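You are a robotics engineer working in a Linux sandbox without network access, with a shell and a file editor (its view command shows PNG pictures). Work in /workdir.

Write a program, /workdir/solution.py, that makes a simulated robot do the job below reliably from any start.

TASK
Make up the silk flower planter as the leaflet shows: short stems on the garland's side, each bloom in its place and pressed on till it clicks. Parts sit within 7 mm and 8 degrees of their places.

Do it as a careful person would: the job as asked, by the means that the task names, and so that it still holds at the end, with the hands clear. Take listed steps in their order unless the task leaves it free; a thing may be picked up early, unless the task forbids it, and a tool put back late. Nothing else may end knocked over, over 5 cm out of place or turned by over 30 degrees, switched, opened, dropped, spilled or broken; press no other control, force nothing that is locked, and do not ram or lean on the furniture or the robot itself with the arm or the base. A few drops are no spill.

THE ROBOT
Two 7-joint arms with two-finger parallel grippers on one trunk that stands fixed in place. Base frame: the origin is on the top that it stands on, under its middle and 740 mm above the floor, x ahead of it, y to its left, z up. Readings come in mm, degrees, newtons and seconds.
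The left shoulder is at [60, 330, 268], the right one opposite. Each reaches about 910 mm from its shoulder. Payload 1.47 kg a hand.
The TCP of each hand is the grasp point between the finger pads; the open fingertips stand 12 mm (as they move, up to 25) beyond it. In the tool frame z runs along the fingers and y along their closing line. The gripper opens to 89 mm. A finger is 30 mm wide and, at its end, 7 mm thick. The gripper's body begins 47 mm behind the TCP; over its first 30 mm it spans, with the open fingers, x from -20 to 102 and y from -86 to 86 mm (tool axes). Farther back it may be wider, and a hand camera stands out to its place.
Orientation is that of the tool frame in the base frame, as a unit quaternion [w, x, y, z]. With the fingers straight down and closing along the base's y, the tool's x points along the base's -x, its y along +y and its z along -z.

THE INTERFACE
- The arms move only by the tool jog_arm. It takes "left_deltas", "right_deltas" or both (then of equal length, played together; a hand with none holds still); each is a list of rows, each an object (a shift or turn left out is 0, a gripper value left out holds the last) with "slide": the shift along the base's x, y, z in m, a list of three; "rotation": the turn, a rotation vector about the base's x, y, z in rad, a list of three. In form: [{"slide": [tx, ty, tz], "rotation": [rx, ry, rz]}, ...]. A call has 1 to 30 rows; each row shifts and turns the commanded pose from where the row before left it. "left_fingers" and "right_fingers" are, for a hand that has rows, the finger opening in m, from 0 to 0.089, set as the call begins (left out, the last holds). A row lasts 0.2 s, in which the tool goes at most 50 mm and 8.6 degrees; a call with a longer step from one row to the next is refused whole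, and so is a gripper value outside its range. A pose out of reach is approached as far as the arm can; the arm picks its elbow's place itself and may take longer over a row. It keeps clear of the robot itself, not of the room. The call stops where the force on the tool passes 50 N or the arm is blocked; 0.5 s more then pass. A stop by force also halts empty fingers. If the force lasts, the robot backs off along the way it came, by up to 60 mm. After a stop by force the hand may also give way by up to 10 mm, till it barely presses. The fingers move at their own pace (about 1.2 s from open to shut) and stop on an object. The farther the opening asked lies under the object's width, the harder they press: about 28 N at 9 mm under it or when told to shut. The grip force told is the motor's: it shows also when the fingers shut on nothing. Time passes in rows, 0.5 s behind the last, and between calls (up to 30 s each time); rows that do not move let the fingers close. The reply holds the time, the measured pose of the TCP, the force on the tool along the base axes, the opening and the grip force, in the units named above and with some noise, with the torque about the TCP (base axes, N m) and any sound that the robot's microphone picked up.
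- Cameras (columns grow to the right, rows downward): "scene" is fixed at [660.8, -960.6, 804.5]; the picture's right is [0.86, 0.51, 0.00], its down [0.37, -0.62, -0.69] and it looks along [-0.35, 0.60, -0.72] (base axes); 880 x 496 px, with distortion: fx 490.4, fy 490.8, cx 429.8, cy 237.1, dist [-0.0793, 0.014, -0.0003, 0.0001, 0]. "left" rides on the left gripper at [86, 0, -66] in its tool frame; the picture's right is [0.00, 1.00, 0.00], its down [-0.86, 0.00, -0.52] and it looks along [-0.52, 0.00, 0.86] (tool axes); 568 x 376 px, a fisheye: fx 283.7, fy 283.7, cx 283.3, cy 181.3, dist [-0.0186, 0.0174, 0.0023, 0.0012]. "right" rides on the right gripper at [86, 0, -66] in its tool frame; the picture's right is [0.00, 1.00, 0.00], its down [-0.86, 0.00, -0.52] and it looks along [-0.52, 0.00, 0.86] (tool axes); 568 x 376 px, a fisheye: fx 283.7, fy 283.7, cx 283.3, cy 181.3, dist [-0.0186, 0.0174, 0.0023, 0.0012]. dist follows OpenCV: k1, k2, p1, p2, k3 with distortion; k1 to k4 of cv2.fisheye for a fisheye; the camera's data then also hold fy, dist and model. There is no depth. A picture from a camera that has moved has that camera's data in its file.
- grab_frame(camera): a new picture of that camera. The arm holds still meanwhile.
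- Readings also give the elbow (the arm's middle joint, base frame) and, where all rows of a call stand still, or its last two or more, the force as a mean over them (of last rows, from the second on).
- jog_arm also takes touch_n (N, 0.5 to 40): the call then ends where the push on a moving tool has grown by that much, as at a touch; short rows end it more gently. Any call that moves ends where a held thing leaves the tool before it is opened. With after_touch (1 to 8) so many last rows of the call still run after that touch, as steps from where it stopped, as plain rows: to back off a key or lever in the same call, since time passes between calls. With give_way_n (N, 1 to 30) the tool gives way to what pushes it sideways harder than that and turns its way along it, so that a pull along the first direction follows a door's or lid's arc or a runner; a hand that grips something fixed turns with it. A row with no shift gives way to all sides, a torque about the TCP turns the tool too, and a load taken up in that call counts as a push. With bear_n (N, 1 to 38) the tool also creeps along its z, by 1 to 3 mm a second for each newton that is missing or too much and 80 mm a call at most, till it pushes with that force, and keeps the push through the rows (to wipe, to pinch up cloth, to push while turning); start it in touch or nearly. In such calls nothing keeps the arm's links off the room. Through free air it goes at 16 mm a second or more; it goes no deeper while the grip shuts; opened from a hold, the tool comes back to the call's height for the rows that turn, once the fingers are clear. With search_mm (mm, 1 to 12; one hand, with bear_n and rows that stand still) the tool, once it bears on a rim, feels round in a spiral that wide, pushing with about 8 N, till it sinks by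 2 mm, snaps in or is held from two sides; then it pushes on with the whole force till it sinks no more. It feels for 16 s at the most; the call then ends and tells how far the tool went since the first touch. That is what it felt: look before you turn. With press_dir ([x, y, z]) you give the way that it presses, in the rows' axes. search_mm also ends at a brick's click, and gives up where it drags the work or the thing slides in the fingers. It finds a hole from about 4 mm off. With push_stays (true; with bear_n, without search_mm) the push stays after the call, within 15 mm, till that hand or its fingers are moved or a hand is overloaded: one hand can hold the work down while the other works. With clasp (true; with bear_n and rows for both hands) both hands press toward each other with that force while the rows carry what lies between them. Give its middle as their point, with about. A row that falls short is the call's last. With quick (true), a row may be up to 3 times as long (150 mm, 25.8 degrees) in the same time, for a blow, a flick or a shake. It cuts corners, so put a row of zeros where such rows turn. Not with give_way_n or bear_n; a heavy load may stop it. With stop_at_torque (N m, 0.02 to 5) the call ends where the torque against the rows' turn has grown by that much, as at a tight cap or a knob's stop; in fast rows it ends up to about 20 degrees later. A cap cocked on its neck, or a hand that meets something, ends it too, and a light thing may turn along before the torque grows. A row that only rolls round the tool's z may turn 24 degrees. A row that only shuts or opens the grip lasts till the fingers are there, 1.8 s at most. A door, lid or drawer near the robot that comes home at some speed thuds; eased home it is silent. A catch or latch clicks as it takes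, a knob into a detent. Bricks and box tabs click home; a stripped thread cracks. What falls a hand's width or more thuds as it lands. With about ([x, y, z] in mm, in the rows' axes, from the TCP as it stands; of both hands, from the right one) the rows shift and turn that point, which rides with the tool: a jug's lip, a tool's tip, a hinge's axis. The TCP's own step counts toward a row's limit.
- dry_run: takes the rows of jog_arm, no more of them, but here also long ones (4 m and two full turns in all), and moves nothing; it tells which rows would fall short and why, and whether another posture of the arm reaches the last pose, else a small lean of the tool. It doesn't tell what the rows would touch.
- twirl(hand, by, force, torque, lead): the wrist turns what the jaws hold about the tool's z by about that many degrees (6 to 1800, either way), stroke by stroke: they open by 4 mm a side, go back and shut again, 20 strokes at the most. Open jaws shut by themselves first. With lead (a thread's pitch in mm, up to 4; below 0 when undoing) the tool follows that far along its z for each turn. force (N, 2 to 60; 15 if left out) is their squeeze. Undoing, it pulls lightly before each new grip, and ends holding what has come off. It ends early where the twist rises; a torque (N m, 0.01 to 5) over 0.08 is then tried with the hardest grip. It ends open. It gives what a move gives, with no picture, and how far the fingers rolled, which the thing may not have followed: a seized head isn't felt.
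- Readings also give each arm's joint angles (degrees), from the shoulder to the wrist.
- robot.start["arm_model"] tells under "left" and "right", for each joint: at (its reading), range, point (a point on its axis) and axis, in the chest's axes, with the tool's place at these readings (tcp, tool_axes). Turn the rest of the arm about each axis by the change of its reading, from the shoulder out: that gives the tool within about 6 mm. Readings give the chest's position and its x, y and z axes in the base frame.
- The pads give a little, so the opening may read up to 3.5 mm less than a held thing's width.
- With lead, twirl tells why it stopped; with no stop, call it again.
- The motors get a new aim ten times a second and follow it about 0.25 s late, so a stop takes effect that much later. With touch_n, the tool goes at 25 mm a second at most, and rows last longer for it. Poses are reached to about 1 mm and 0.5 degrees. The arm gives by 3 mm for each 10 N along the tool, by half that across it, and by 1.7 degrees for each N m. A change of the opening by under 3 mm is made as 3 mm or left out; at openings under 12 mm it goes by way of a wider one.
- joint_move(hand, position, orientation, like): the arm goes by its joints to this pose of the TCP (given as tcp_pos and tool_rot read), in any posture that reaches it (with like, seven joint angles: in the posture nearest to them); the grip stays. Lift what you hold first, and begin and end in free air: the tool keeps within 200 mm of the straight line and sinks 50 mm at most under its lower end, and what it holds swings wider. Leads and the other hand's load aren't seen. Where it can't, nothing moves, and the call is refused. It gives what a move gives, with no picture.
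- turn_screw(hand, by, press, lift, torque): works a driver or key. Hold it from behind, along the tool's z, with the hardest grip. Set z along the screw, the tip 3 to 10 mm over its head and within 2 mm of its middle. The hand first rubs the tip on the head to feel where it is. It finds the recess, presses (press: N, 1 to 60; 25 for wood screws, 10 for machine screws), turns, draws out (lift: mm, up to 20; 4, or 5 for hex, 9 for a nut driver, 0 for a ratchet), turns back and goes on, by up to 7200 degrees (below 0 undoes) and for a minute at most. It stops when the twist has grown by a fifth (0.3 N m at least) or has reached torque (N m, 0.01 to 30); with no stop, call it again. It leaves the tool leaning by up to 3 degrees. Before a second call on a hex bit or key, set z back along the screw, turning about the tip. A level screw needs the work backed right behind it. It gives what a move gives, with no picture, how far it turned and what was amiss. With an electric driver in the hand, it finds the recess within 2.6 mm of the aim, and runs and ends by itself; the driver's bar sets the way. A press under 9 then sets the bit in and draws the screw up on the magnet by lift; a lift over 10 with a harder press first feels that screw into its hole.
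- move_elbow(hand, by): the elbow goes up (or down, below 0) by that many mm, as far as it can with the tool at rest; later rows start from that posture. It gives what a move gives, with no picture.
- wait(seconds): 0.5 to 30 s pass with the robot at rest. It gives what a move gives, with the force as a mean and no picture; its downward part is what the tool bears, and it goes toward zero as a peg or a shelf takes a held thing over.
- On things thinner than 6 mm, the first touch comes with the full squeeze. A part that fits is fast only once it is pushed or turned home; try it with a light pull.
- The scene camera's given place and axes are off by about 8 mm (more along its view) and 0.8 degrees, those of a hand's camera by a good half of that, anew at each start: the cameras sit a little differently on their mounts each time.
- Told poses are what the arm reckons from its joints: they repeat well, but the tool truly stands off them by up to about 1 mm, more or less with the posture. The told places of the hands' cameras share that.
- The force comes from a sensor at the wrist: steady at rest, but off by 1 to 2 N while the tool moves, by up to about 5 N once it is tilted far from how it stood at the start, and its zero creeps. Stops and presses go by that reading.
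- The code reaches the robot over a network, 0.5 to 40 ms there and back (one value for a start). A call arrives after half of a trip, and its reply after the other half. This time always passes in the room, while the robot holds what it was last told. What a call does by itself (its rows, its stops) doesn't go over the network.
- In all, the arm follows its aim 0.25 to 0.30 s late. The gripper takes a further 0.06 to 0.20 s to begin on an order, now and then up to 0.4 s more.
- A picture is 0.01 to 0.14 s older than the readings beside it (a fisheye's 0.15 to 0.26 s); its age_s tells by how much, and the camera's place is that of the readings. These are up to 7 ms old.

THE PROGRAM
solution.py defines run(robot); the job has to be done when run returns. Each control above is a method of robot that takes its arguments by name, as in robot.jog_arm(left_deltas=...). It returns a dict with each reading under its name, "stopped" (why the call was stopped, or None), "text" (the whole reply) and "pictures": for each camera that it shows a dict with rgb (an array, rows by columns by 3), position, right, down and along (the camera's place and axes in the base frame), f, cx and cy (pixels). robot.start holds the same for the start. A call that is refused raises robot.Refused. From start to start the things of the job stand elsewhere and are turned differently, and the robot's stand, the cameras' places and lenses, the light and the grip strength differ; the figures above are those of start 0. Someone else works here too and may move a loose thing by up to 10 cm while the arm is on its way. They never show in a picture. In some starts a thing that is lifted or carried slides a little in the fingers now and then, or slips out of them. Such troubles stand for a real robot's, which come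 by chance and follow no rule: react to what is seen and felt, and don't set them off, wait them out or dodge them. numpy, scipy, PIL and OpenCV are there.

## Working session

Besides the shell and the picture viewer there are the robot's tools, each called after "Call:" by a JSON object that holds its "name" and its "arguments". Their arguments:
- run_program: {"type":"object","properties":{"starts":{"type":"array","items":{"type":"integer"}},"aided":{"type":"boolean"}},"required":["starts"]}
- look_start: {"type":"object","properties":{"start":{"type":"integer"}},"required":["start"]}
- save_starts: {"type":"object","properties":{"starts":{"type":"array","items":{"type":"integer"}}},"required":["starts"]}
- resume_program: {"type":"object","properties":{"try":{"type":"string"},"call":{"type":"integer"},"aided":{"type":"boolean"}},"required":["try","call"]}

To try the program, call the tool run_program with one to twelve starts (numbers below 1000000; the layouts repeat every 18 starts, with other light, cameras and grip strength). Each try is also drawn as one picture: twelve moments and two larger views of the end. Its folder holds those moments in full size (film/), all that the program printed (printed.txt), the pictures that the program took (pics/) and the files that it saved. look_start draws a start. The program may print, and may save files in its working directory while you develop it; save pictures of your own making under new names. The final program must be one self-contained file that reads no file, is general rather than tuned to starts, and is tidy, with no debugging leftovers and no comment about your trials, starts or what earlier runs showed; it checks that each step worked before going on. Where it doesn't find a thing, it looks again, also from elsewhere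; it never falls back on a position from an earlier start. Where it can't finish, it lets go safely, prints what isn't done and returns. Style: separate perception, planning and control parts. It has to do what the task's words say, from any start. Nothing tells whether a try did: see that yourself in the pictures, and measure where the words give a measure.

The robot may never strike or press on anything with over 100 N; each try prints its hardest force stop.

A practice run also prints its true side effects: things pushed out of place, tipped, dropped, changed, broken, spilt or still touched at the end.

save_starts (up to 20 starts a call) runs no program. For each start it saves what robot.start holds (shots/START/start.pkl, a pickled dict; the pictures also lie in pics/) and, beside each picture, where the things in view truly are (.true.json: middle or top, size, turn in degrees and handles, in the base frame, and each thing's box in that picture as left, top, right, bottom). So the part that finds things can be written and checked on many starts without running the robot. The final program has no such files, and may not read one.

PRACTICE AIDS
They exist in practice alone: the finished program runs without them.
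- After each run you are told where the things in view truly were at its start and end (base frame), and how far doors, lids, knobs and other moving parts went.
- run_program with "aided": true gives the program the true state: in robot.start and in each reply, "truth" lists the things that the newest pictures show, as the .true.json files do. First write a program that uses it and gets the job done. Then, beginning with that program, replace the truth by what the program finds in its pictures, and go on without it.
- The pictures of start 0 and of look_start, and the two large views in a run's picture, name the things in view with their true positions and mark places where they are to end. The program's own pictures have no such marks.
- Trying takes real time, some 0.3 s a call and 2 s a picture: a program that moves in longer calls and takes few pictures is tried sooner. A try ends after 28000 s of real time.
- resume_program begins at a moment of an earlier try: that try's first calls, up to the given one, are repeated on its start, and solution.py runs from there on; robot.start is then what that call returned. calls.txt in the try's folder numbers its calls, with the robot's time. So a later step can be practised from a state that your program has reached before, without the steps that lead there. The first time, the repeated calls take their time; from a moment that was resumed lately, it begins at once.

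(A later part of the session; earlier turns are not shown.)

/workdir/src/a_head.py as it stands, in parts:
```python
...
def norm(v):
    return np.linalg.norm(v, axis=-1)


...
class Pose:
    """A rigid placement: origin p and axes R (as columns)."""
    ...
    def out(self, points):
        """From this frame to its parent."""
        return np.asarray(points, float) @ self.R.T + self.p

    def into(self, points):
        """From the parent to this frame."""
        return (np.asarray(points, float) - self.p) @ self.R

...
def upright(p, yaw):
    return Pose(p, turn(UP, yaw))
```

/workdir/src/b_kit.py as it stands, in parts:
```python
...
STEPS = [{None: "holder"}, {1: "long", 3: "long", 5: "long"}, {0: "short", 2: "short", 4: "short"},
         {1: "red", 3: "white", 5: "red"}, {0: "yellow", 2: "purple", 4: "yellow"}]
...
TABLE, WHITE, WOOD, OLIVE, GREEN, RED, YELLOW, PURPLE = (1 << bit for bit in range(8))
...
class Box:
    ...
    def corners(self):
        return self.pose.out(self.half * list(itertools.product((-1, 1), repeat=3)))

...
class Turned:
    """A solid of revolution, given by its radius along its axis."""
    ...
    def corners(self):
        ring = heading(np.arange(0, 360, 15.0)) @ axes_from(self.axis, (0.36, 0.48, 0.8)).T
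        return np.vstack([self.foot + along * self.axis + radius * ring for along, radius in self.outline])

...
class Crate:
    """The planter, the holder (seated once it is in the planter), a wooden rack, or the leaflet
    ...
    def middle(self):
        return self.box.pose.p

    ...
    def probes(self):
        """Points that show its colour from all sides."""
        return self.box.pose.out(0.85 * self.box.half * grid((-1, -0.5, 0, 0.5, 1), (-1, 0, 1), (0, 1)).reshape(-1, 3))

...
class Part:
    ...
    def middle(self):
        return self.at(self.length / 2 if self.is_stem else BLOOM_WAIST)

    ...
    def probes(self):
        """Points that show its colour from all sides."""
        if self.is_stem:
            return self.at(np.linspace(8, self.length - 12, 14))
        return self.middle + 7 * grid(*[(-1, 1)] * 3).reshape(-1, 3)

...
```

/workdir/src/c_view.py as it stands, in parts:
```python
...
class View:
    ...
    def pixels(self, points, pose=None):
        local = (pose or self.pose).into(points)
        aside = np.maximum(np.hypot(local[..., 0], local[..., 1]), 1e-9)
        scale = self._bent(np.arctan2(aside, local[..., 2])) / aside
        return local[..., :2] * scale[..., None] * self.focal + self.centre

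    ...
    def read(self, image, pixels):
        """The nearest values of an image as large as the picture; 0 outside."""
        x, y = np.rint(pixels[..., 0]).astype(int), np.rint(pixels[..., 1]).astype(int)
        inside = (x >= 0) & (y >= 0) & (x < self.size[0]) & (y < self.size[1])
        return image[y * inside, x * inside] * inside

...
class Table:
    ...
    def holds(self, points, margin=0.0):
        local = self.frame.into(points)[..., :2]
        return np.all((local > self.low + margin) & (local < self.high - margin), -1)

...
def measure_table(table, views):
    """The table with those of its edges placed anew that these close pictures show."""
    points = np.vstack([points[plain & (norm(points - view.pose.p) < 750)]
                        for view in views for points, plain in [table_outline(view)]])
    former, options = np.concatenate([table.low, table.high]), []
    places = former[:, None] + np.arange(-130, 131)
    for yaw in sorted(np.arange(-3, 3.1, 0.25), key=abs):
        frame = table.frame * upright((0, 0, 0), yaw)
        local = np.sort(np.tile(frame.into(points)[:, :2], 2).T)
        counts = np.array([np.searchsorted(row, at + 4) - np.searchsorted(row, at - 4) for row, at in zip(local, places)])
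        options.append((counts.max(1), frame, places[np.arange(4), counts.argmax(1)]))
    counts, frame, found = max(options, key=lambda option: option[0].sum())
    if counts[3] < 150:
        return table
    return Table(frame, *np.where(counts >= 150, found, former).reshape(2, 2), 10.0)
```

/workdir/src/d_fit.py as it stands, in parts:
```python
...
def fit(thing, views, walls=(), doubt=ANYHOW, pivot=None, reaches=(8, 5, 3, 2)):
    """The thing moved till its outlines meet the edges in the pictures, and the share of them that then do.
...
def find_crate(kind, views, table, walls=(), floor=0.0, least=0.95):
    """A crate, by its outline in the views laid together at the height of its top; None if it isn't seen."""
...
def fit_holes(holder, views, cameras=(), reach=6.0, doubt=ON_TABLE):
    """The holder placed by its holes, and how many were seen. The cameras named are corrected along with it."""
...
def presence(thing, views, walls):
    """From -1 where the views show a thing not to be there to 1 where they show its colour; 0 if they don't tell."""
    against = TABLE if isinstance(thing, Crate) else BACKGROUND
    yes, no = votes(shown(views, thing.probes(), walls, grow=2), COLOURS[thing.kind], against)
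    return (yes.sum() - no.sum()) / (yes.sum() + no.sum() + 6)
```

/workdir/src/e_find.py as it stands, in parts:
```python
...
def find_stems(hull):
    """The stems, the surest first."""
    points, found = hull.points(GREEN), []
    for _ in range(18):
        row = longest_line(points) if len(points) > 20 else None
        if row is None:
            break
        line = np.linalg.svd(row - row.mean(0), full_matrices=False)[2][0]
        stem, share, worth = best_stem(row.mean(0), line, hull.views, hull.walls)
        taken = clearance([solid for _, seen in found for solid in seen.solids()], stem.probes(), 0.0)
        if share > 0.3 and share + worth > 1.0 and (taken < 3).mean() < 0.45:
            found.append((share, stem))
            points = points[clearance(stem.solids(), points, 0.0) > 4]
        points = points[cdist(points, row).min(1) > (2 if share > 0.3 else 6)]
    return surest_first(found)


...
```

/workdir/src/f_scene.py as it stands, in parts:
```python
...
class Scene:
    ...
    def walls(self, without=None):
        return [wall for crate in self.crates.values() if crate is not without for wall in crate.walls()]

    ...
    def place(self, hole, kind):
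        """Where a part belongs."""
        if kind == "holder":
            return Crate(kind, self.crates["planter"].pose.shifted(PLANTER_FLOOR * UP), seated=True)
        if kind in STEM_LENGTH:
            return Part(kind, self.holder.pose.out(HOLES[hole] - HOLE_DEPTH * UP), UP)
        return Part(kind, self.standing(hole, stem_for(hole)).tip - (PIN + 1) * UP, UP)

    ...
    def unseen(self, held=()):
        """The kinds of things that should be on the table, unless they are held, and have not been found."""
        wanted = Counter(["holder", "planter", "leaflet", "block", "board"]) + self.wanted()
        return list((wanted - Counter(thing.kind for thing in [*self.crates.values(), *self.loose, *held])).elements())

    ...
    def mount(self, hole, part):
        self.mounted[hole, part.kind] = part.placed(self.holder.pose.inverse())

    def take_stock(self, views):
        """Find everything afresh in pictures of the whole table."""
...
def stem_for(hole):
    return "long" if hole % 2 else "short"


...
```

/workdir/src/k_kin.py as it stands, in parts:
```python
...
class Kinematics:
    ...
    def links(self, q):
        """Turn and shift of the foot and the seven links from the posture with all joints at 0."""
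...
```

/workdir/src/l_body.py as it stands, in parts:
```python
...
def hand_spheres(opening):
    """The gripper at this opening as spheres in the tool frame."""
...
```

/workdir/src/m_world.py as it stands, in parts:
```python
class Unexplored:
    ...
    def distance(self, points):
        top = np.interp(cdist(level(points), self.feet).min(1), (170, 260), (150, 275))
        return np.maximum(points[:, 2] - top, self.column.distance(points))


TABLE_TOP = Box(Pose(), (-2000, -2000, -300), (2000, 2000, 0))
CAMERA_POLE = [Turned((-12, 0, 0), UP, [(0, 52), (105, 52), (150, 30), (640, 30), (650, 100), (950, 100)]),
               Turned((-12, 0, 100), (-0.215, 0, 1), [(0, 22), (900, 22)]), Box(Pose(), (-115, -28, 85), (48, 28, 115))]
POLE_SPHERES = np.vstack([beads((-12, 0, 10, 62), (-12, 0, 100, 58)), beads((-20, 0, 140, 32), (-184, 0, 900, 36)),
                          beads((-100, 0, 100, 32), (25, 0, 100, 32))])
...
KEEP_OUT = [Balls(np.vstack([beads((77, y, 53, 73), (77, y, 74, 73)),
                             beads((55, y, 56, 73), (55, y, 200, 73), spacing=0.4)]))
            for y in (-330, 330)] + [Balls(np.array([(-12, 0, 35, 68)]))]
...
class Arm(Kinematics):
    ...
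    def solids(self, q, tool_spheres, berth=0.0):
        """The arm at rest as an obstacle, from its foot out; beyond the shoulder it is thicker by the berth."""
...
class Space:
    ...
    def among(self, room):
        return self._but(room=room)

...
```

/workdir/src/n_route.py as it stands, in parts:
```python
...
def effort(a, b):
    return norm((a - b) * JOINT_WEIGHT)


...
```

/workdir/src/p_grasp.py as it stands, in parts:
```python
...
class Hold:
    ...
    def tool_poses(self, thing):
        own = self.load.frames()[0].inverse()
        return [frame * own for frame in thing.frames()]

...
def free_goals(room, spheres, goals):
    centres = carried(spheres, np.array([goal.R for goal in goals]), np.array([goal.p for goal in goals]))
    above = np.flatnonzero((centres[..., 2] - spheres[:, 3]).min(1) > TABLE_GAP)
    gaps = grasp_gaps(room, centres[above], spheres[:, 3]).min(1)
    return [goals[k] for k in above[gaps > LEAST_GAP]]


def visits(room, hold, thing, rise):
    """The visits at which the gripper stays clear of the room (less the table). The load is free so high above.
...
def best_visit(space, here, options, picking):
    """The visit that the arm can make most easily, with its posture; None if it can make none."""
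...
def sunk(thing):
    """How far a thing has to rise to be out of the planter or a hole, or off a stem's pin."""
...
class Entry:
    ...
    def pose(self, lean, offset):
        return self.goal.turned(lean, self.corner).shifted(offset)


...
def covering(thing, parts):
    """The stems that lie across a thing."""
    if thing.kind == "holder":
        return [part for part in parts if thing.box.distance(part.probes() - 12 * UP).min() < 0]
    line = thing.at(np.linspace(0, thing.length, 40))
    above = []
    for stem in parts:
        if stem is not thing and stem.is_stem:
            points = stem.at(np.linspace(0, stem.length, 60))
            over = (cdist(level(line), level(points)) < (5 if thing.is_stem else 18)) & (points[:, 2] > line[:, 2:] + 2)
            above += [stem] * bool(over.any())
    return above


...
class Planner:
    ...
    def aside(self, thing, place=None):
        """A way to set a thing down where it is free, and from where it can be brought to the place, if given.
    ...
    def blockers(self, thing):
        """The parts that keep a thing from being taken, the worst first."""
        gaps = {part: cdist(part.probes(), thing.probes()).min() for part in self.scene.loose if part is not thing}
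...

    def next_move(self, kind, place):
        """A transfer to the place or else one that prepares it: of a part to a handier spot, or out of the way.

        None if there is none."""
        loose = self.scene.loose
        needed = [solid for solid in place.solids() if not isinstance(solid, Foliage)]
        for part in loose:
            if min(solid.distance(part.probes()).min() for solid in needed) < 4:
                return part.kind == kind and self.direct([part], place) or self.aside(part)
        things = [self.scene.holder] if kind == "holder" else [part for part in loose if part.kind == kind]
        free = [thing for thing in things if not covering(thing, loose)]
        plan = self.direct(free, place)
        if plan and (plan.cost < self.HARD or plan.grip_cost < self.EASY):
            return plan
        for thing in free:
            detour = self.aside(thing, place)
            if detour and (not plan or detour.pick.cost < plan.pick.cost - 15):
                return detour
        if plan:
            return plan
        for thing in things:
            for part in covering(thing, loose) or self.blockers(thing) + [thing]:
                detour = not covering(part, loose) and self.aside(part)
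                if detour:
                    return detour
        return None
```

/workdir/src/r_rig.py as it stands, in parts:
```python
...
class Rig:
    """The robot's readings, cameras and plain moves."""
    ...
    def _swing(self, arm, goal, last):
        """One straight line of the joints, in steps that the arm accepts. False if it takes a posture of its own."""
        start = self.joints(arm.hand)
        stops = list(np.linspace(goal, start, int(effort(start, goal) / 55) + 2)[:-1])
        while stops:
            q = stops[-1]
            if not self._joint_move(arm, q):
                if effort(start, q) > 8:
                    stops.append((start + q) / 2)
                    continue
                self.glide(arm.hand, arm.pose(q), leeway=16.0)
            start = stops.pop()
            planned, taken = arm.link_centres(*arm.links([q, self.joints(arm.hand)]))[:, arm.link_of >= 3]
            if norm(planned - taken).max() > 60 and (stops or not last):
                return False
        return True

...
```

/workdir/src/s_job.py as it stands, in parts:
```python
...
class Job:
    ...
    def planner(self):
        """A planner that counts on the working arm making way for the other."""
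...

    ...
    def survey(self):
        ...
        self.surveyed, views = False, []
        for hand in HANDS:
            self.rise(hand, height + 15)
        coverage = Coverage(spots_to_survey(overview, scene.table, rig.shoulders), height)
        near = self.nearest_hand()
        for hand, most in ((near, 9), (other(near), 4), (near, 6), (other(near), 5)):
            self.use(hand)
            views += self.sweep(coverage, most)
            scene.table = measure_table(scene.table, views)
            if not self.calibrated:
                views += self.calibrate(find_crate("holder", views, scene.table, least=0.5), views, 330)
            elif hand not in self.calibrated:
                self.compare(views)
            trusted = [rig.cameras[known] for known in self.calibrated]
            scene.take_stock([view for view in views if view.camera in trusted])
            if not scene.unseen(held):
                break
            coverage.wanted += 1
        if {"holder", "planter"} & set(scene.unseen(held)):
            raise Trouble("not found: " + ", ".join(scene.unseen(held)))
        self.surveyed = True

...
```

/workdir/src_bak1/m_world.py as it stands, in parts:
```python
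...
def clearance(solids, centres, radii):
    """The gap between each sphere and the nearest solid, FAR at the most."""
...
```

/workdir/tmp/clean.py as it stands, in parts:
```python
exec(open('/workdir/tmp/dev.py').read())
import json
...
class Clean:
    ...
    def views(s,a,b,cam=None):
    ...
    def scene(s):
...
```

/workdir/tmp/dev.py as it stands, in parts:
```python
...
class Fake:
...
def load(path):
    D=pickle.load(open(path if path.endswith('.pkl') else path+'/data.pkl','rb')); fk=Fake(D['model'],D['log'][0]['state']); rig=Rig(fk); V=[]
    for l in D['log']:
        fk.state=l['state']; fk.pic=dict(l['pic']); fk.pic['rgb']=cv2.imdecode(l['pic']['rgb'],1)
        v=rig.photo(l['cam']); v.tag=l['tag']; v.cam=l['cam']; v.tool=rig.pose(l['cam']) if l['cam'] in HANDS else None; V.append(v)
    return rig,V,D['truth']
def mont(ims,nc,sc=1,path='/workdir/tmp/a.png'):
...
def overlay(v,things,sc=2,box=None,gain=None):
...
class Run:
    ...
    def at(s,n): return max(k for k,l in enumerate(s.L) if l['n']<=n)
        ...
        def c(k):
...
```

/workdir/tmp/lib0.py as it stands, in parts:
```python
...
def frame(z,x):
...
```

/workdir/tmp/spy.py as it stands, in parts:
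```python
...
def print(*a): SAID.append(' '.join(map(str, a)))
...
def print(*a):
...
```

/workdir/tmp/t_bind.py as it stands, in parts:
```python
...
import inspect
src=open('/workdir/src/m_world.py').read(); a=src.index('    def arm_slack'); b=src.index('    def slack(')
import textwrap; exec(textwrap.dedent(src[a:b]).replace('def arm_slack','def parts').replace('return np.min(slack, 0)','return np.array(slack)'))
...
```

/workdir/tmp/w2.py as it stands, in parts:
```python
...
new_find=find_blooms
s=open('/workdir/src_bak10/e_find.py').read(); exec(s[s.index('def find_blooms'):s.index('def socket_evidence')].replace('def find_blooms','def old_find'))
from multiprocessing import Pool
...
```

```bash
cd /workdir; cat > tmp/sub.py <<'EOF'
def sub(f,a,b):
    f='/workdir/src/'+f; s=open(f).read(); assert s.count(a)==1,(f,s.count(a),a); open(f,'w').write(s.replace(a,b))
EOF
python3 - <<'EOF'
exec(open('/workdir/tmp/sub.py').read())
sub('c_view.py','''    former, options = np.concatenate([table.low, table.high]), []
    places = former[:, None] + np.arange(-130, 131)
''','''    former, options = np.concatenate([table.low, table.high]), []
    places = former[:, None] + np.outer((-1, -1, 1, 1), np.arange(-130, 260))
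''')
sub('c_view.py','''        counts = np.array([np.searchsorted(row, at + 4) - np.searchsorted(row, at - 4) for row, at in zip(local, places)])
''','''        counts = np.array([row.searchsorted(at + 4) - row.searchsorted(at - 4) for row, at in zip(local, places)])
''')
sub('s_job.py','''            scene.table = measure_table(scene.table, views)
''','')
sub('s_job.py','''            trusted = [rig.cameras[known] for known in self.calibrated]
''','''            scene.table = measure_table(scene.table, views)
            trusted = [rig.cameras[known] for known in self.calibrated]
''')
sub('p_grasp.py','''    line = thing.at(np.linspace(0, thing.length, 40))
''','''    line = thing.at(np.linspace(0, thing.length, 40)) if thing.is_stem else thing.middle[None]
''')
sub('p_grasp.py','''        for thing in things:
            for part in covering(thing, loose) or self.blockers(thing) + [thing]:
                detour = not covering(part, loose) and self.aside(part)
                if detour:
                    return detour
        return None
''','''        hindering = [part for thing in things for part in covering(thing, loose) or self.blockers(thing) + [thing]]
        hindering += [upper for part in hindering for upper in covering(part, loose)] + things
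        for part in sorted(dict.fromkeys(hindering), key=lambda part: len(covering(part, loose))):
            detour = self.aside(part)
            if detour:
                return detour
        return None
''')
EOF
cat > tmp/t131d.py <<'EOF'
exec(open('/workdir/tmp/clean.py').read())
C=Clean('048',131)
C.rig.cameras['left'].correction=np.array([-0.64,0.79,-6.91,-0.59,-0.19,-0.31])
_f=find_stems
def find_stems(hull):
    r=_f(hull); lf=[b for b in hull.pale][0]
    for s in r: print('     stem',s.kind,s.middle,'share',round(fit(s,hull.views,hull.walls,reaches=(2,))[1],2),'from leaflet',lf.distance(s.probes()).round())
    return r
for a,b in ((574,616),(622,654),(660,695),(701,734),(740,774)):
    V=C.views(a,b); C.table=measure_table(C.table,V)
    sc=Run.scene(C,pickle.load(open('/workdir/tmp/sc131.pkl','rb'))); sc.garland_known=True
    sc.take_stock(V); print(a,b,sc.unseen(),C.table.low,C.table.high)
    t=time.time(); pl=C.planner(sc).next_move('short',sc.place(4,'short')); print('  ->',pl and (pl.hand,pl.thing.kind,pl.mounting,round(pl.cost)),round(time.time()-t))
EOF
python3 tmp/t131d.py
```

```text
     stem short [349.12 147.28  29.69] share 0.56 from leaflet [248. 240. 233. 225. 217. 209. 201. 194. 186. 178. 170. 163. 155. 147.]
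574 616 [] [-1146.43  -678.37] [123.12 585.45]
  -> ('left', 'short', True, 123) 2
     stem long [277.63 181.64 113.77] share 0.66 from leaflet [275. 277. 279. 281. 284. 288. 292. 296. 301. 306. 312. 317. 323. 328.]
     stem short [352.13 144.72  28.16] share 0.55 from leaflet [245. 237. 229. 221. 213. 206. 198. 190. 182. 174. 167. 159. 151. 144.]
     stem long [397.61 300.93 114.66] share 0.53 from leaflet [245. 247. 249. 253. 256. 260. 265. 270. 276. 281. 287. 292. 298. 304.]
     stem long [337.21 242.13 114.37] share 0.51 from leaflet [260. 262. 264. 267. 271. 275. 279. 284. 289. 295. 301. 306. 312. 317.]
     stem short [336.88 243.81 104.78] share 0.33 from leaflet [297. 294. 291. 289. 286. 284. 281. 279. 277. 276. 274. 273. 272. 271.]
622 654 [] [-1146.43  -678.37] [123.12 585.45]
  -> ('left', 'purple', False, 28) 9
     stem short [567.72  72.22  53.61] share 0.64 from leaflet [ 1.  1.  1.  0. -0. -1. -1. -1. -0.  0.  1.  1.  1.  2.]
     stem long [337.19 242.12 113.89] share 0.54 from leaflet [259. 261. 263. 266. 270. 274. 278. 283. 289. 294. 300. 306. 311. 317.]
     stem short [347.16 148.58  31.33] share 0.53 from leaflet [251. 243. 235. 228. 220. 212. 204. 196. 188. 181. 173. 165. 157. 150.]
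     stem long [278.48 183.43  90.35] share 0.3 from leaflet [272. 273. 274. 276. 278. 281. 284. 288. 292. 296. 301. 307. 312. 317.]
     stem long [398.06 300.18 106.21] share 0.38 from leaflet [285. 281. 278. 275. 272. 269. 265. 263. 261. 259. 258. 258. 258. 259.]
660 695 [] [-1150.43  -678.37] [289.12 585.45]
  -> None 1
     stem short [352.83 144.22  28.38] share 0.6 from leaflet [245. 237. 229. 221. 213. 206. 198. 190. 182. 174. 167. 159. 151. 144.]
     stem long [338.21 240.63 103.14] share 0.41 from leaflet [267. 267. 267. 268. 270. 272. 275. 278. 282. 286. 291. 295. 299. 304.]
     stem short [399.42 296.46 105.79] share 0.33 from leaflet [255. 255. 256. 256. 257. 259. 260. 262. 264. 266. 268. 271. 273. 275.]
701 734 [] [-1147.43  -678.37] [290.12 587.45]
  -> ('left', 'purple', False, 30) 10
     stem short [352.04 145.13  28.33] share 0.57 from leaflet [246. 238. 231. 223. 215. 207. 199. 192. 184. 176. 168. 161. 153. 145.]
     stem long [277.59 181.61 114.26] share 0.58 from leaflet [276. 278. 280. 282. 286. 289. 293. 298. 303. 308. 313. 319. 324. 329.]
     stem long [337.27 242.03 114.55] share 0.5 from leaflet [261. 263. 265. 268. 272. 276. 280. 285. 290. 296. 302. 307. 313. 318.]
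740 774 [] [-1149.43  -678.37] [290.12 585.45]
  -> ('left', 'purple', False, 26) 8
```

```bash
cd /workdir; python3 - <<'EOF'
exec(open('/workdir/tmp/sub.py').read())
sub('e_find.py','''        taken = clearance([solid for _, seen in found for solid in seen.solids()], stem.probes(), 0.0)
        if share > 0.3 and share + worth > 1.0 and (taken < 3).mean() < 0.45:
''','''        taken = clearance([solid for _, seen in found for solid in seen.solids()], stem.probes(), 3.0) < 0
        taken |= clearance(hull.solids, stem.probes(), 0.0) < 0
        if share > 0.3 and share + worth > 1.0 and taken.mean() < 0.45:
''')
sub('m_world.py','''               Turned((-12, 0, 100), (-0.215, 0, 1), [(0, 22), (900, 22)]), Box(Pose(), (-115, -28, 85), (48, 28, 115))]''',
'''               Turned((-12, 0, 100), (-0.215, 0, 1), [(0, 22), (900, 22)]),
               Box(Pose(), (-115, -28, 85), (48, 28, 115))]''')
EOF
python3 tmp/t131d.py
cat > tmp/t125b.py <<'EOF'
exec(open('/workdir/tmp/clean.py').read())
C=Clean('048',125)
V0=C.views(9,100,'left')
h=find_crate('holder',V0,C.table,least=0.5)
for reach in (18,5): h,n=fit_holes(h,V0,[V0[0].camera],reach)
for a,b in ((894,931),(962,998),(1003,1037)):
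    V=C.views(a,b,'left'); C.table=measure_table(C.table,V); print(C.table.low,C.table.high)
    sc=C.scene(); sc.garland_known=True
    for yaw in (-133,47):
        sc.crates={'holder':Crate('holder',upright((337,252,8),yaw),True)}
        if np.mean([presence(sc.place(k,stem_for(k)),V,sc.walls()) for k in range(6)])>0.7: break
    for k in range(6): sc.mount(k,sc.place(k,stem_for(k)))
    for st in STEPS[3:]:
        for k,kind in st.items():
            if kind!='purple': sc.mount(k,sc.place(k,kind))
    sc.take_stock(V); print(sc.unseen(),len(sc.mounted),[(p.kind,p.middle,round(p.lean)) for p in sc.loose])
    t=time.time(); pl=C.planner(sc).next_move('purple',sc.place(2,'purple')); print('  ->',pl and (pl.hand,pl.thing.kind,pl.mounting,round(pl.cost),pl.place.middle),round(time.time()-t))
EOF
python3 tmp/t125b.py
```

```text
     stem short [349.12 147.28  29.69] share 0.56 from leaflet [248. 240. 233. 225. 217. 209. 201. 194. 186. 178. 170. 163. 155. 147.]
574 616 [] [-1146.43  -678.37] [123.12 585.45]
  -> ('left', 'short', True, 123) 2
     stem short [352.13 144.72  28.16] share 0.55 from leaflet [245. 237. 229. 221. 213. 206. 198. 190. 182. 174. 167. 159. 151. 144.]
622 654 [] [-1146.43  -678.37] [123.12 585.45]
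  -> ('left', 'purple', False, 28) 9
     stem short [347.61 148.31  31.02] share 0.54 from leaflet [251. 243. 235. 227. 219. 211. 203. 196. 188. 180. 172. 164. 157. 149.]
660 695 [] [-1150.43  -678.37] [289.12 585.45]
  -> ('left', 'short', True, 107) 2
     stem short [352.82 144.28  28.38] share 0.6 from leaflet [245. 237. 229. 221. 213. 206. 198. 190. 182. 175. 167. 159. 151. 144.]
701 734 [] [-1147.43  -678.37] [290.12 587.45]
  -> ('left', 'purple', False, 27) 9
     stem short [352.08 145.1   28.3 ] share 0.57 from leaflet [246. 238. 231. 223. 215. 207. 199. 191. 184. 176. 168. 161. 153. 145.]
     stem short [270.91 169.25 144.44] share 0.38 from leaflet [286. 289. 292. 295. 298. 301. 305. 308. 312. 316. 319. 323. 326. 330.]
740 774 [] [-1149.43  -678.37] [290.12 585.45]
  -> ('right', 'purple', False, 28) 9
[-1145.1   -254.51] [288.12 585.4 ]
['purple'] 11 []
  -> None 0
[-1146.1   -257.51] [287.12 584.4 ]
[] 11 [('purple', array([ 551.36, -202.31,   11.86]), 180)]
  -> None 0
[-1143.1   -254.51] [288.12 584.4 ]
[] 11 [('purple', array([ 550.57, -202.38,   11.95]), 180)]
  -> None 0
```

```bash
cd /workdir; cat >> tmp/t125b.py <<'EOF'
b=sc.loose[0]; lf=sc.crates['leaflet']
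print('wall',sc.table.high[1]-sc.table.frame.into(b.middle)[1],'in leaflet frame',lf.pose.into(b.middle),lf.solids()[0].distance(b.middle))
P=C.planner(sc)
for label,room in (('all',sc.room([b])),('no leaflet',sc.room([b,lf])),('no wall',sc.room([b])[2:])):
    for fam in holds(b,False):
        n=[len(free_goals(room+KEEP_OUT,hand_spheres(h.opening),h.tool_poses(b))) for h in fam]
        vs=[visits(room,h,b,sunk(b)+14) for h in fam]
        v=sum(vs,[])
        print(label,round(np.degrees(np.arctan2(-fam[0].load.axis[0],-fam[0].load.axis[2]))),n,[len(x) for x in vs],[(x:=best_visit(s.among(room+[TABLE_TOP]),q,v,True)) and round(x.cost) for s,q in P.stations.values()])
W=C.views(896,896)+C.views(939,939)+C.views(962,1037)
W=[v for v in W if v.read(v.classes,v.pixels(b.middle))&(PURPLE|GREEN|OLIVE)][:6]
ims=[]
for v in W:
    im=overlay(v,[b],3); c=lf.solids()[0].corners()
    for i in range(8):
        for j in range(i):
            if bin(i^j).count('1')==1:
                for x,y in (v.pixels(np.linspace(c[i],c[j],150))*3).astype(int): cv2.circle(im,(int(x),int(y)),1,(255,0,0),-1)
    x,y=(v.pixels(b.middle)*3).astype(int); im=cv2.copyMakeBorder(im,300,300,300,300,0); ims.append(im[y+50:y+550,x+50:x+550])
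mont(ims,3,1)
EOF
sed -i 's/for a,b in ((894,931),(962,998),(1003,1037))/for a,b in ((962,998),)/' tmp/t125b.py; python3 tmp/t125b.py
```

```text
[-1146.1   -257.51] [287.12 584.4 ]
[] 11 [('purple', array([ 551.36, -202.31,   11.86]), 180)]
  -> None 0
wall 51.477056163851785 in leaflet frame [182.12 249.34  11.86] 65.77520575648211
all -141 [0, 0, 0, 0] [0, 0, 0, 0] [None, None]
all 116 [0, 0, 0, 0] [0, 0, 0, 0] [None, None]
all -146 [0, 0, 0, 0] [0, 0, 0, 0] [None, None]
all 165 [0, 0, 0, 0] [0, 0, 0, 0] [None, None]
all 145 [0, 0, 0, 0] [0, 0, 0, 0] [None, None]
all -165 [0, 0, 0, 0] [0, 0, 0, 0] [None, None]
no leaflet -141 [0, 11, 0, 15] [0, 11, 0, 15] [35, 12]
no leaflet 116 [0, 17, 0, 17] [0, 17, 0, 17] [29, 17]
no leaflet -146 [0, 11, 0, 15] [0, 11, 0, 15] [34, 12]
no leaflet 165 [0, 0, 0, 0] [0, 0, 0, 0] [None, None]
no leaflet 145 [0, 2, 0, 6] [0, 0, 0, 0] [None, None]
no leaflet -165 [11, 0, 0, 0] [0, 0, 0, 0] [None, None]
no wall -141 [0, 16, 0, 16] [0, 9, 0, 9] [None, 16]
no wall 116 [0, 18, 0, 18] [0, 13, 0, 13] [None, 14]
no wall -146 [0, 11, 0, 11] [0, 0, 0, 0] [None, None]
no wall 165 [0, 0, 0, 0] [0, 0, 0, 0] [None, None]
no wall 145 [0, 0, 0, 0] [0, 0, 0, 0] [None, None]
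no wall -165 [0, 0, 0, 0] [0, 0, 0, 0] [None, None]
```

View /workdir/tmp/a.png

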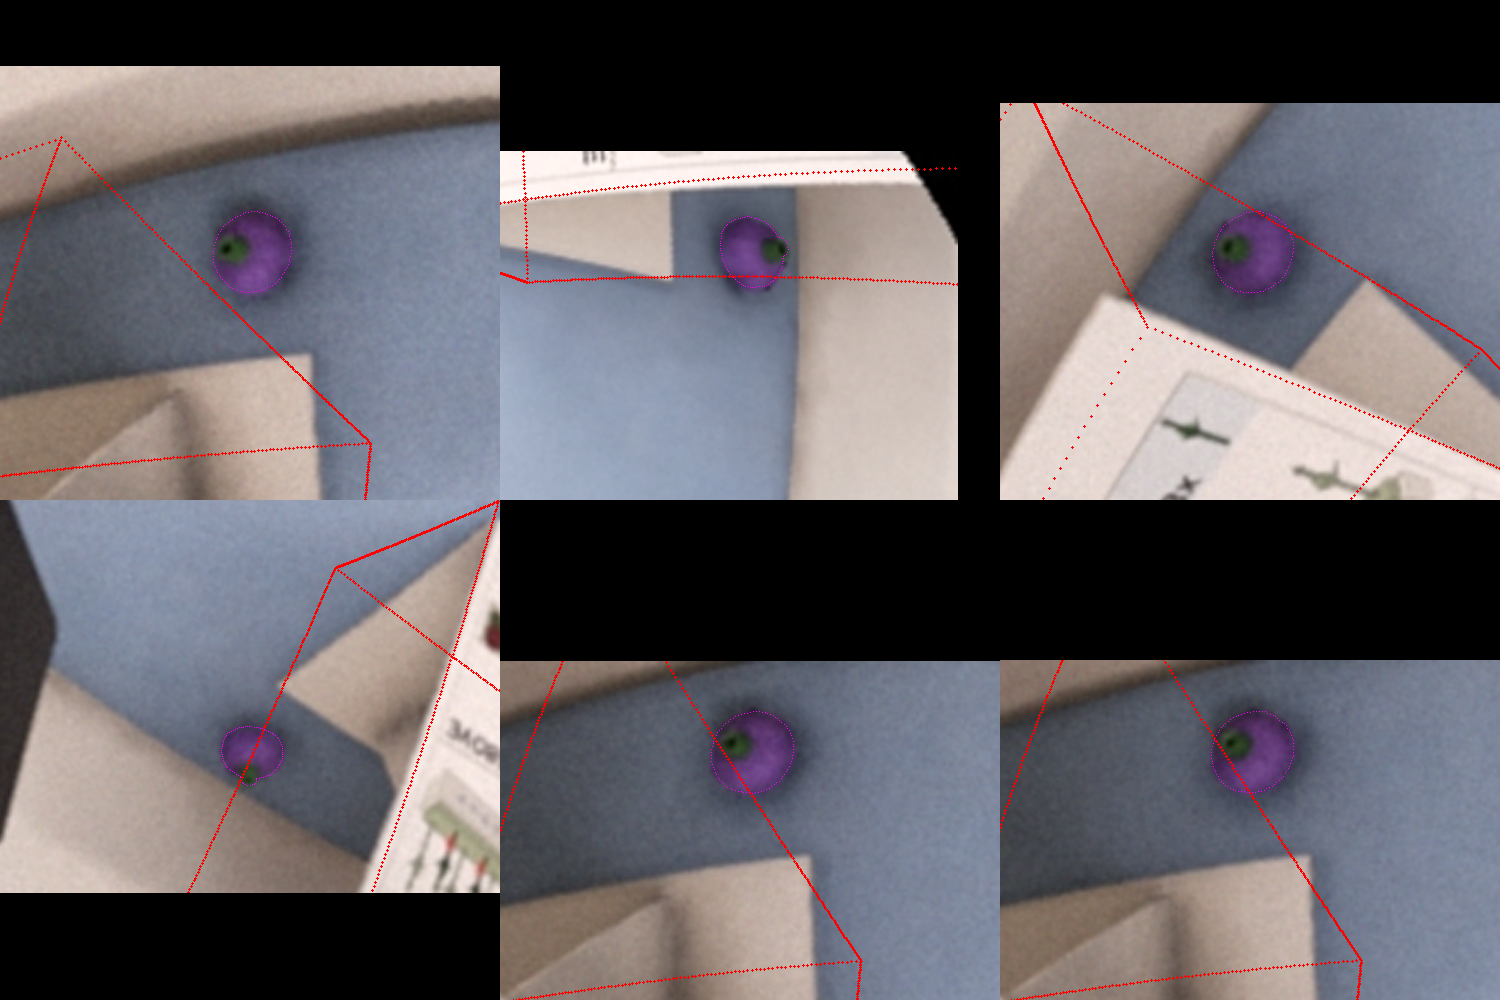

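```bash
cd /workdir; cat > tmp/t_speed.py <<'EOF'
exec(open('/workdir/tmp/dev.py').read())
rows=[]
for d in sorted(glob.glob('/workdir/runs/037_start*/data.pkl')):
    D=pickle.load(open(d,'rb')); rig=Rig(Fake(D['model'],D['log'][0]['state']))
    calls=[l.split() for l in open(d.replace('data.pkl','calls.txt')) if l[0].isdigit()]
    jm=[(float(c[1])-float(p[1])) for p,c in zip(calls,calls[1:]) if c[3]=='joint_move' and len(c)==4]
    prev=[p[3] for p,c in zip(calls,calls[1:]) if c[3]=='joint_move' and len(c)==4]
    mv=[m for m in D['moves'] if m['ok']]
    if len(jm)!=len(mv): print('skip',d,len(jm),len(mv)); continue
    for dt,pv,m in zip(jm,prev,mv):
        if pv!='joint_move': continue
        arm=rig.arms[m['hand']]; a=np.array(m['q'][m['hand']]); b=np.array(m['like'])
        p,_=arm.tool_poses(*arm.links(np.linspace(a,b,20)))
        rows.append((dt,np.abs(a-b).max(),effort(a,b),norm(np.diff(p,axis=0)).sum(),m['load'] is not None,p[:,2].max()))
rows=np.array(rows); print(len(rows))
for lo,hi in ((0,10),(10,20),(20,30),(30,40),(40,50),(50,70),(70,100),(100,200)):
    r=rows[(rows[:,1]>=lo)&(rows[:,1]<hi)]
    if len(r): print(lo,hi,len(r),'dt',np.percentile(r[:,0],[10,50,90]),'len',np.percentile(r[:,3],[10,50,90]).round(),'speed',np.percentile(r[:,3]/(r[:,0]-0.5),[10,50,90]).round())
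r=rows[rows[:,4]>0]; print('loaded speed',np.percentile(r[:,3]/(r[:,0]-0.5),[10,50,90,100]).round(),'height',np.percentile(r[:,5],[10,50,90,100]).round())
EOF
python3 tmp/t_speed.py; grep -n "refused" runs/037_start90/calls.txt | head -2
cat > tmp/t_leaf.py <<'EOF'
exec(open('/workdir/tmp/clean.py').read())
C=Clean('048',125)
V=C.views(763,1362)
lf=Crate('leaflet',upright((572,36,0),-135)*Pose((0,-96.5,0)))
V=[v for v in V if abs(lf.pose.into(v.pose.p)[0])>230 and lf.pose.into(v.pose.p)[1]>60 or lf.pose.into(v.pose.p)[1]>170]
ims=[]
for v in V:
    px=v.pixels(lf.pose.out((np.sign(lf.pose.into(v.pose.p)[0])*150,140,80)))
    if v.read(v.classes,px)>0 and all(norm(v.pose.p-u)>50 for u in [i[1] for i in ims]):
        im=overlay(v,[],2)
        for x in (-210,210):
            for a,b in (((x,0,0),(x,135,265)),((x,135,265),(x,193,0)),((x,193,0),(x,0,0))):
                for u,w in (v.pixels(lf.pose.out(np.linspace(a,b,60)))*2).astype(int): cv2.circle(im,(int(u),int(w)),1,(255,0,0),-1)
        x,y=(px*2).astype(int); im=cv2.copyMakeBorder(im,300,300,300,300,0); ims.append((im[y+50:y+550,x+50:x+550],v.pose.p))
mont([i[0] for i in ims[:6]],3,1)
EOF
python3 tmp/t_leaf.py
```

```text
1168
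0 10 37 dt [0.9 0.9 1.7] len [38. 60. 61.] speed [ 46. 121. 151.]
10 20 91 dt [1.  1.1 1.7] len [ 23.  60. 131.] speed [ 32. 112. 200.]
20 30 274 dt [1.2 1.3 2.1] len [ 25. 116. 288.] speed [ 31. 128. 275.]
30 40 224 dt [1.4 1.5 2.3] len [ 50. 179. 428.] speed [ 51. 167. 332.]
40 50 164 dt [1.6 1.7 2.4] len [ 68. 261. 465.] speed [ 58. 193. 345.]
50 70 142 dt [1.8 2.  2.5] len [ 51. 164. 363.] speed [ 36. 110. 227.]
70 100 137 dt [2.2 2.4 2.7] len [ 27. 133. 349.] speed [ 13.  73. 184.]
100 200 99 dt [2.8 3.  3.5] len [ 10.  25. 158.] speed [ 4.  9. 69.]
loaded speed [ 26.  96. 191. 359.] height [201. 277. 353. 544.]
```

View /workdir/tmp/a.png

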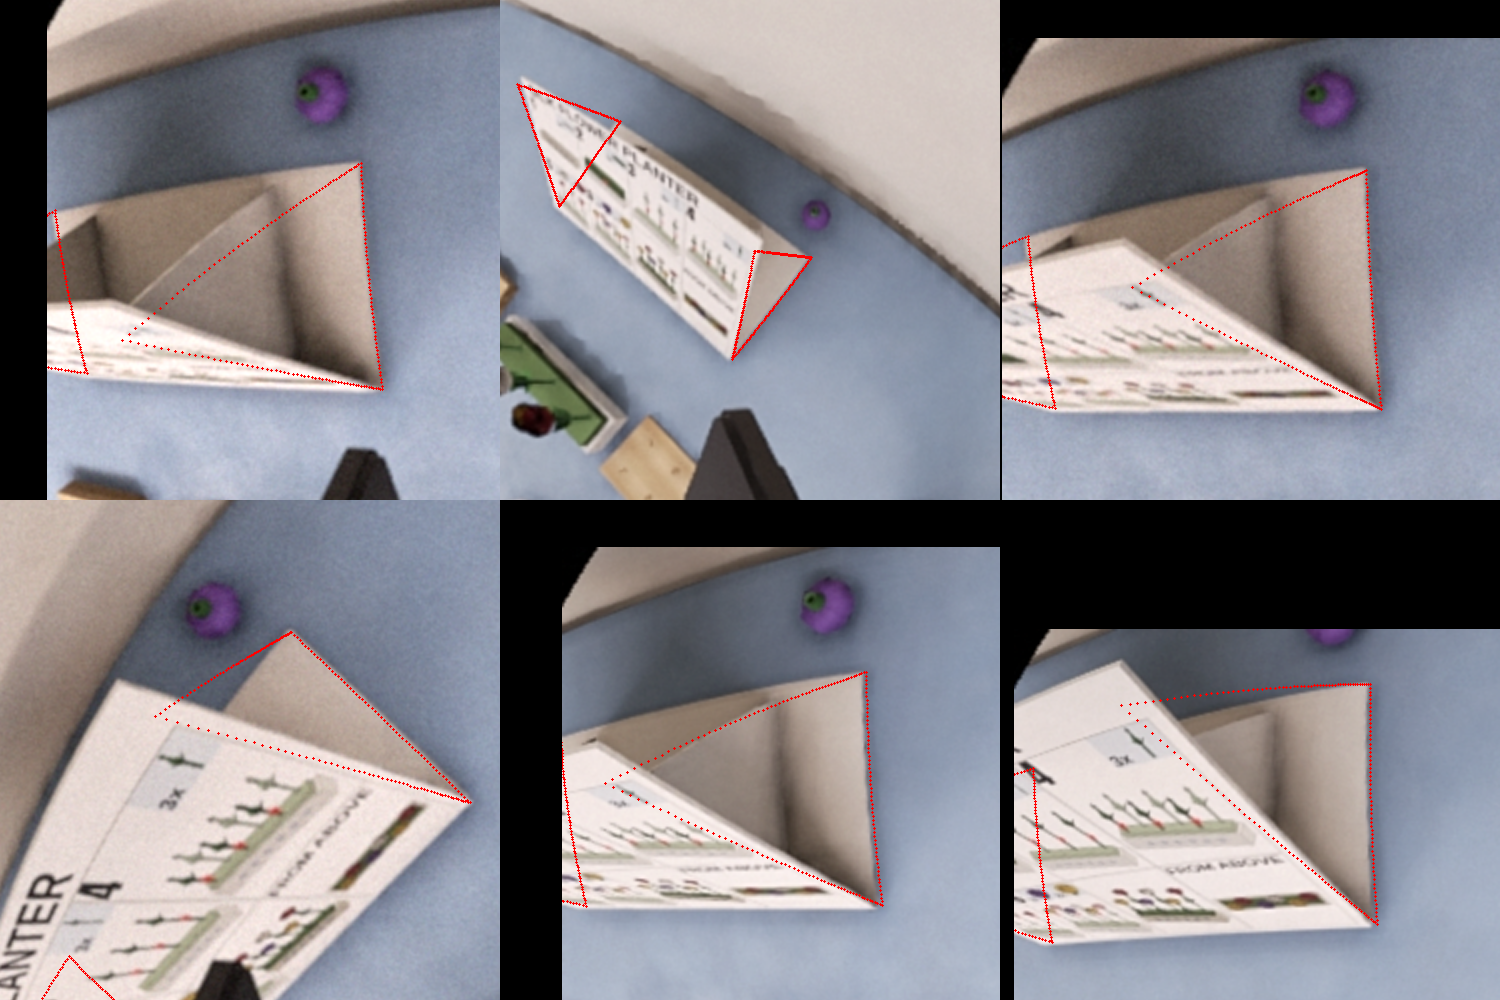

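```bash
cd /workdir && ls && wc -l src/*.py && cat build.sh && awk 'length>120' src/*.py
```

```text
__pycache__
build.sh
pics
runs
shots
solution.py
src
src_bak1
src_bak10
src_bak11
src_bak12
src_bak2
src_bak3
src_bak4
src_bak5
src_bak6
src_bak7
src_bak8
src_bak9
start0
tmp
   130 src/a_head.py
   286 src/b_kit.py
   222 src/c_view.py
   302 src/d_fit.py
   265 src/e_find.py
   206 src/f_scene.py
    67 src/k_kin.py
    48 src/l_body.py
   119 src/m_world.py
   126 src/n_route.py
   100 src/o_look.py
   460 src/p_grasp.py
   154 src/r_rig.py
   541 src/s_job.py
  3026 total
#!/bin/bash
cd /workdir; cat "$@" > solution.py; python3 -m py_compile solution.py
```

```bash
cd /workdir && cat src/r_rig.py
```

```text
# ======================================================================================
# Control
# ======================================================================================

WIDE_OPEN = 88.0
WIDTHS = {"holder": (53.5, 65), "long": (3.5, 11), "short": (3.5, 11), **dict.fromkeys(BLOOMS, (34.5, 49))}


def other(hand):
    return HANDS[1 - HANDS.index(hand)]


class Rig:
    """The robot's readings, cameras and plain moves."""

    def __init__(self, robot):
        self.robot, self.state = robot, robot.start
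        self.arms = {hand: Arm(hand, self.state["arm_model"][hand], self.state["chest position"]) for hand in HANDS}
        self.shoulders = [arm.shoulder for arm in self.arms.values()]
        self.cameras = {name: Camera() for name in ("scene", *HANDS)}
        self.loads = dict.fromkeys(HANDS)

    def joints(self, hand):
        return np.array(self.state[hand + "_joint angles"], float)

    def pose(self, hand):
        axes = Rotation.from_quat(np.roll(self.state[hand + "_tool_rot"], -1)).as_matrix()
        return Pose(self.state[hand + "_tcp_pos"], axes)

    def opening(self, hand):
        return float(np.clip(self.state[hand + "_grip_width"], 0, 89))

    def force(self, hand):
        return np.array(self.state[hand + "_force"], float)

    def heard(self, sound):
        return any(sound in line for line in self.state["text"].splitlines() if "heard" in line)

    def grips(self, hand, kind):
        """Whether the fingers press on something as wide as a thing of this kind."""
        low, high = WIDTHS[kind]
        return low < self.opening(hand) < high and self.state[hand + "_grip_force"] > 5

    def held(self):
        """The loads by hand, as they now lie in the room."""
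        return {hand: load.placed(self.pose(hand)) for hand, load in self.loads.items() if load}

    def tool_spheres(self, hand):
        load = self.loads[hand]
        return np.vstack([hand_spheres(self.opening(hand))] + ([load.spheres()] if load else []))

    def solids(self, hand, berth=35.0):
        return self.arms[hand].solids(self.joints(hand), self.tool_spheres(hand), berth)

    def space(self, hand, room, tool_spheres=None):
        tool_spheres = self.tool_spheres(hand) if tool_spheres is None else tool_spheres
        return Space(self.arms[hand], tool_spheres, room, self.solids(other(hand)))

    def photo(self, camera):
        self.state = self.robot.wait(seconds=0.5)
        picture = self.robot.grab_frame(camera=camera)["pictures"][camera]
        spheres, grippers = [POLE_SPHERES], {}
        for hand in HANDS:
            *links, _ = self.solids(hand, berth=0)
            grippers[hand] = placed_spheres(hand_spheres(self.opening(hand)), self.pose(hand)) + [0, 0, 0, 1]
            spheres += [np.column_stack([balls.centres, balls.radii + 6]) for balls in links]
            spheres += [grippers[hand], self.arms[hand].flange]
            if self.loads[hand]:
                spheres.append(placed_spheres(self.loads[hand].spheres(), self.pose(hand)) + [0, 0, 0, 2])
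        tool = self.pose(camera) if camera in HANDS else None
        return View(picture, self.cameras[camera], np.vstack(spheres), tool, grippers.get(camera))

    def travel(self, space, goal):
        """Go by the joints to a posture, round whatever is in the way."""
        hand = space.arm.hand
        for _ in range(4):
            path = route(space, self.joints(hand), goal)
            if path is None:
                break
            if all(self._swing(space.arm, corner, corner is path[-1]) for corner in path):
                return
        raise NoWay(f"the {hand} arm finds no free way")

    def _swing(self, arm, goal, last):
        """One straight line of the joints, in steps that the arm accepts. False if it takes a posture of its own."""
        start = self.joints(arm.hand)
        stops = list(np.linspace(goal, start, int(effort(start, goal) / 55) + 2)[:-1])
        while stops:
            q = stops[-1]
            if not self._joint_move(arm, q):
                if effort(start, q) > 8:
                    stops.append((start + q) / 2)
                    continue
                self.glide(arm.hand, arm.pose(q), leeway=16.0)
            start = stops.pop()
            planned, taken = arm.link_centres(*arm.links([q, self.joints(arm.hand)]))[:, arm.link_of >= 3]
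            if norm(planned - taken).max() > 60 and (stops or not last):
                return False
        return True

    def _joint_move(self, arm, q):
        pose = arm.pose(q)
        try:
            self.state = self.robot.joint_move(
                hand=arm.hand, position=pose.p.tolist(), like=q.tolist(),
                orientation=np.roll(Rotation.from_matrix(pose.R).as_quat(), 1).tolist())
        except self.robot.Refused:
            return False
        if self.state["stopped"]:
            raise Trouble(f"the {arm.hand} arm was stopped on its way: {self.state['stopped']}")
        return True

    def jog(self, hand, rows, **options):
        self.state = self.robot.jog_arm(**{hand + "_deltas": rows}, **options)
        return self.state["stopped"]

    def feel(self, hand, goal, touch, creep=0.0):
        """Go in a straight line, slowly over the last mm, till something pushes back. Returns the way that is left."""
        start = self.pose(hand)
        distance, angle = start.gap(goal)
        slow = np.linspace(min(creep, distance), 0, int(min(creep, distance) / 1.5) + 2 if creep else 1)
        brisk = np.linspace(distance, slow[0], int(max((distance - slow[0]) / 20, angle / 6)) + 2)
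        shares = -np.diff(np.concatenate([brisk, slow[1:]])) / max(distance, 1e-6)
        turns = np.where(np.arange(len(shares)) < len(brisk) - 1, 1 / (len(brisk) - 1), 0)
        spin = Rotation.from_matrix(goal.R @ start.R.T).as_rotvec()
        rows = [{"slide": (share * (goal.p - start.p) / 1000).tolist(), "rotation": (part * spin).tolist()}
                for share, part in zip(shares, turns)]
        stopped = self.jog(hand, rows, touch_n=touch)
        if stopped and "as was asked" not in stopped:
            raise Trouble(f"the {hand} arm was stopped: {stopped}")
        return (goal.p - self.pose(hand).p) @ unit(goal.p - start.p)

    def glide(self, hand, goal, touch=8.0, leeway=4.0):
        """Go in a straight line through what should be free air."""
        for _ in range(2):
            self.feel(hand, goal, touch)
            distance, angle = self.pose(hand).gap(goal)
            if self.state["stopped"] or distance < 2.5 and angle < 2:
                break
        if distance > leeway or angle > 0.75 * leeway:
            trouble = Trouble if self.state["stopped"] else NoWay
            raise trouble(f"the {hand} hand came to a stop {distance:.0f} mm from its aim")

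    def shift(self, hand, by):
        """A plain short move, which may press on something."""
        stopped = self.jog(hand, [{"slide": (np.asarray(by) / 1000).tolist()}])
        if stopped:
            raise Trouble(f"the {hand} arm was stopped: {stopped}")

    def fingers(self, hand, opening):
        self.jog(hand, [{"slide": [0, 0, 0]}], **{hand + "_fingers": opening / 1000})
        return self.opening(hand)
```

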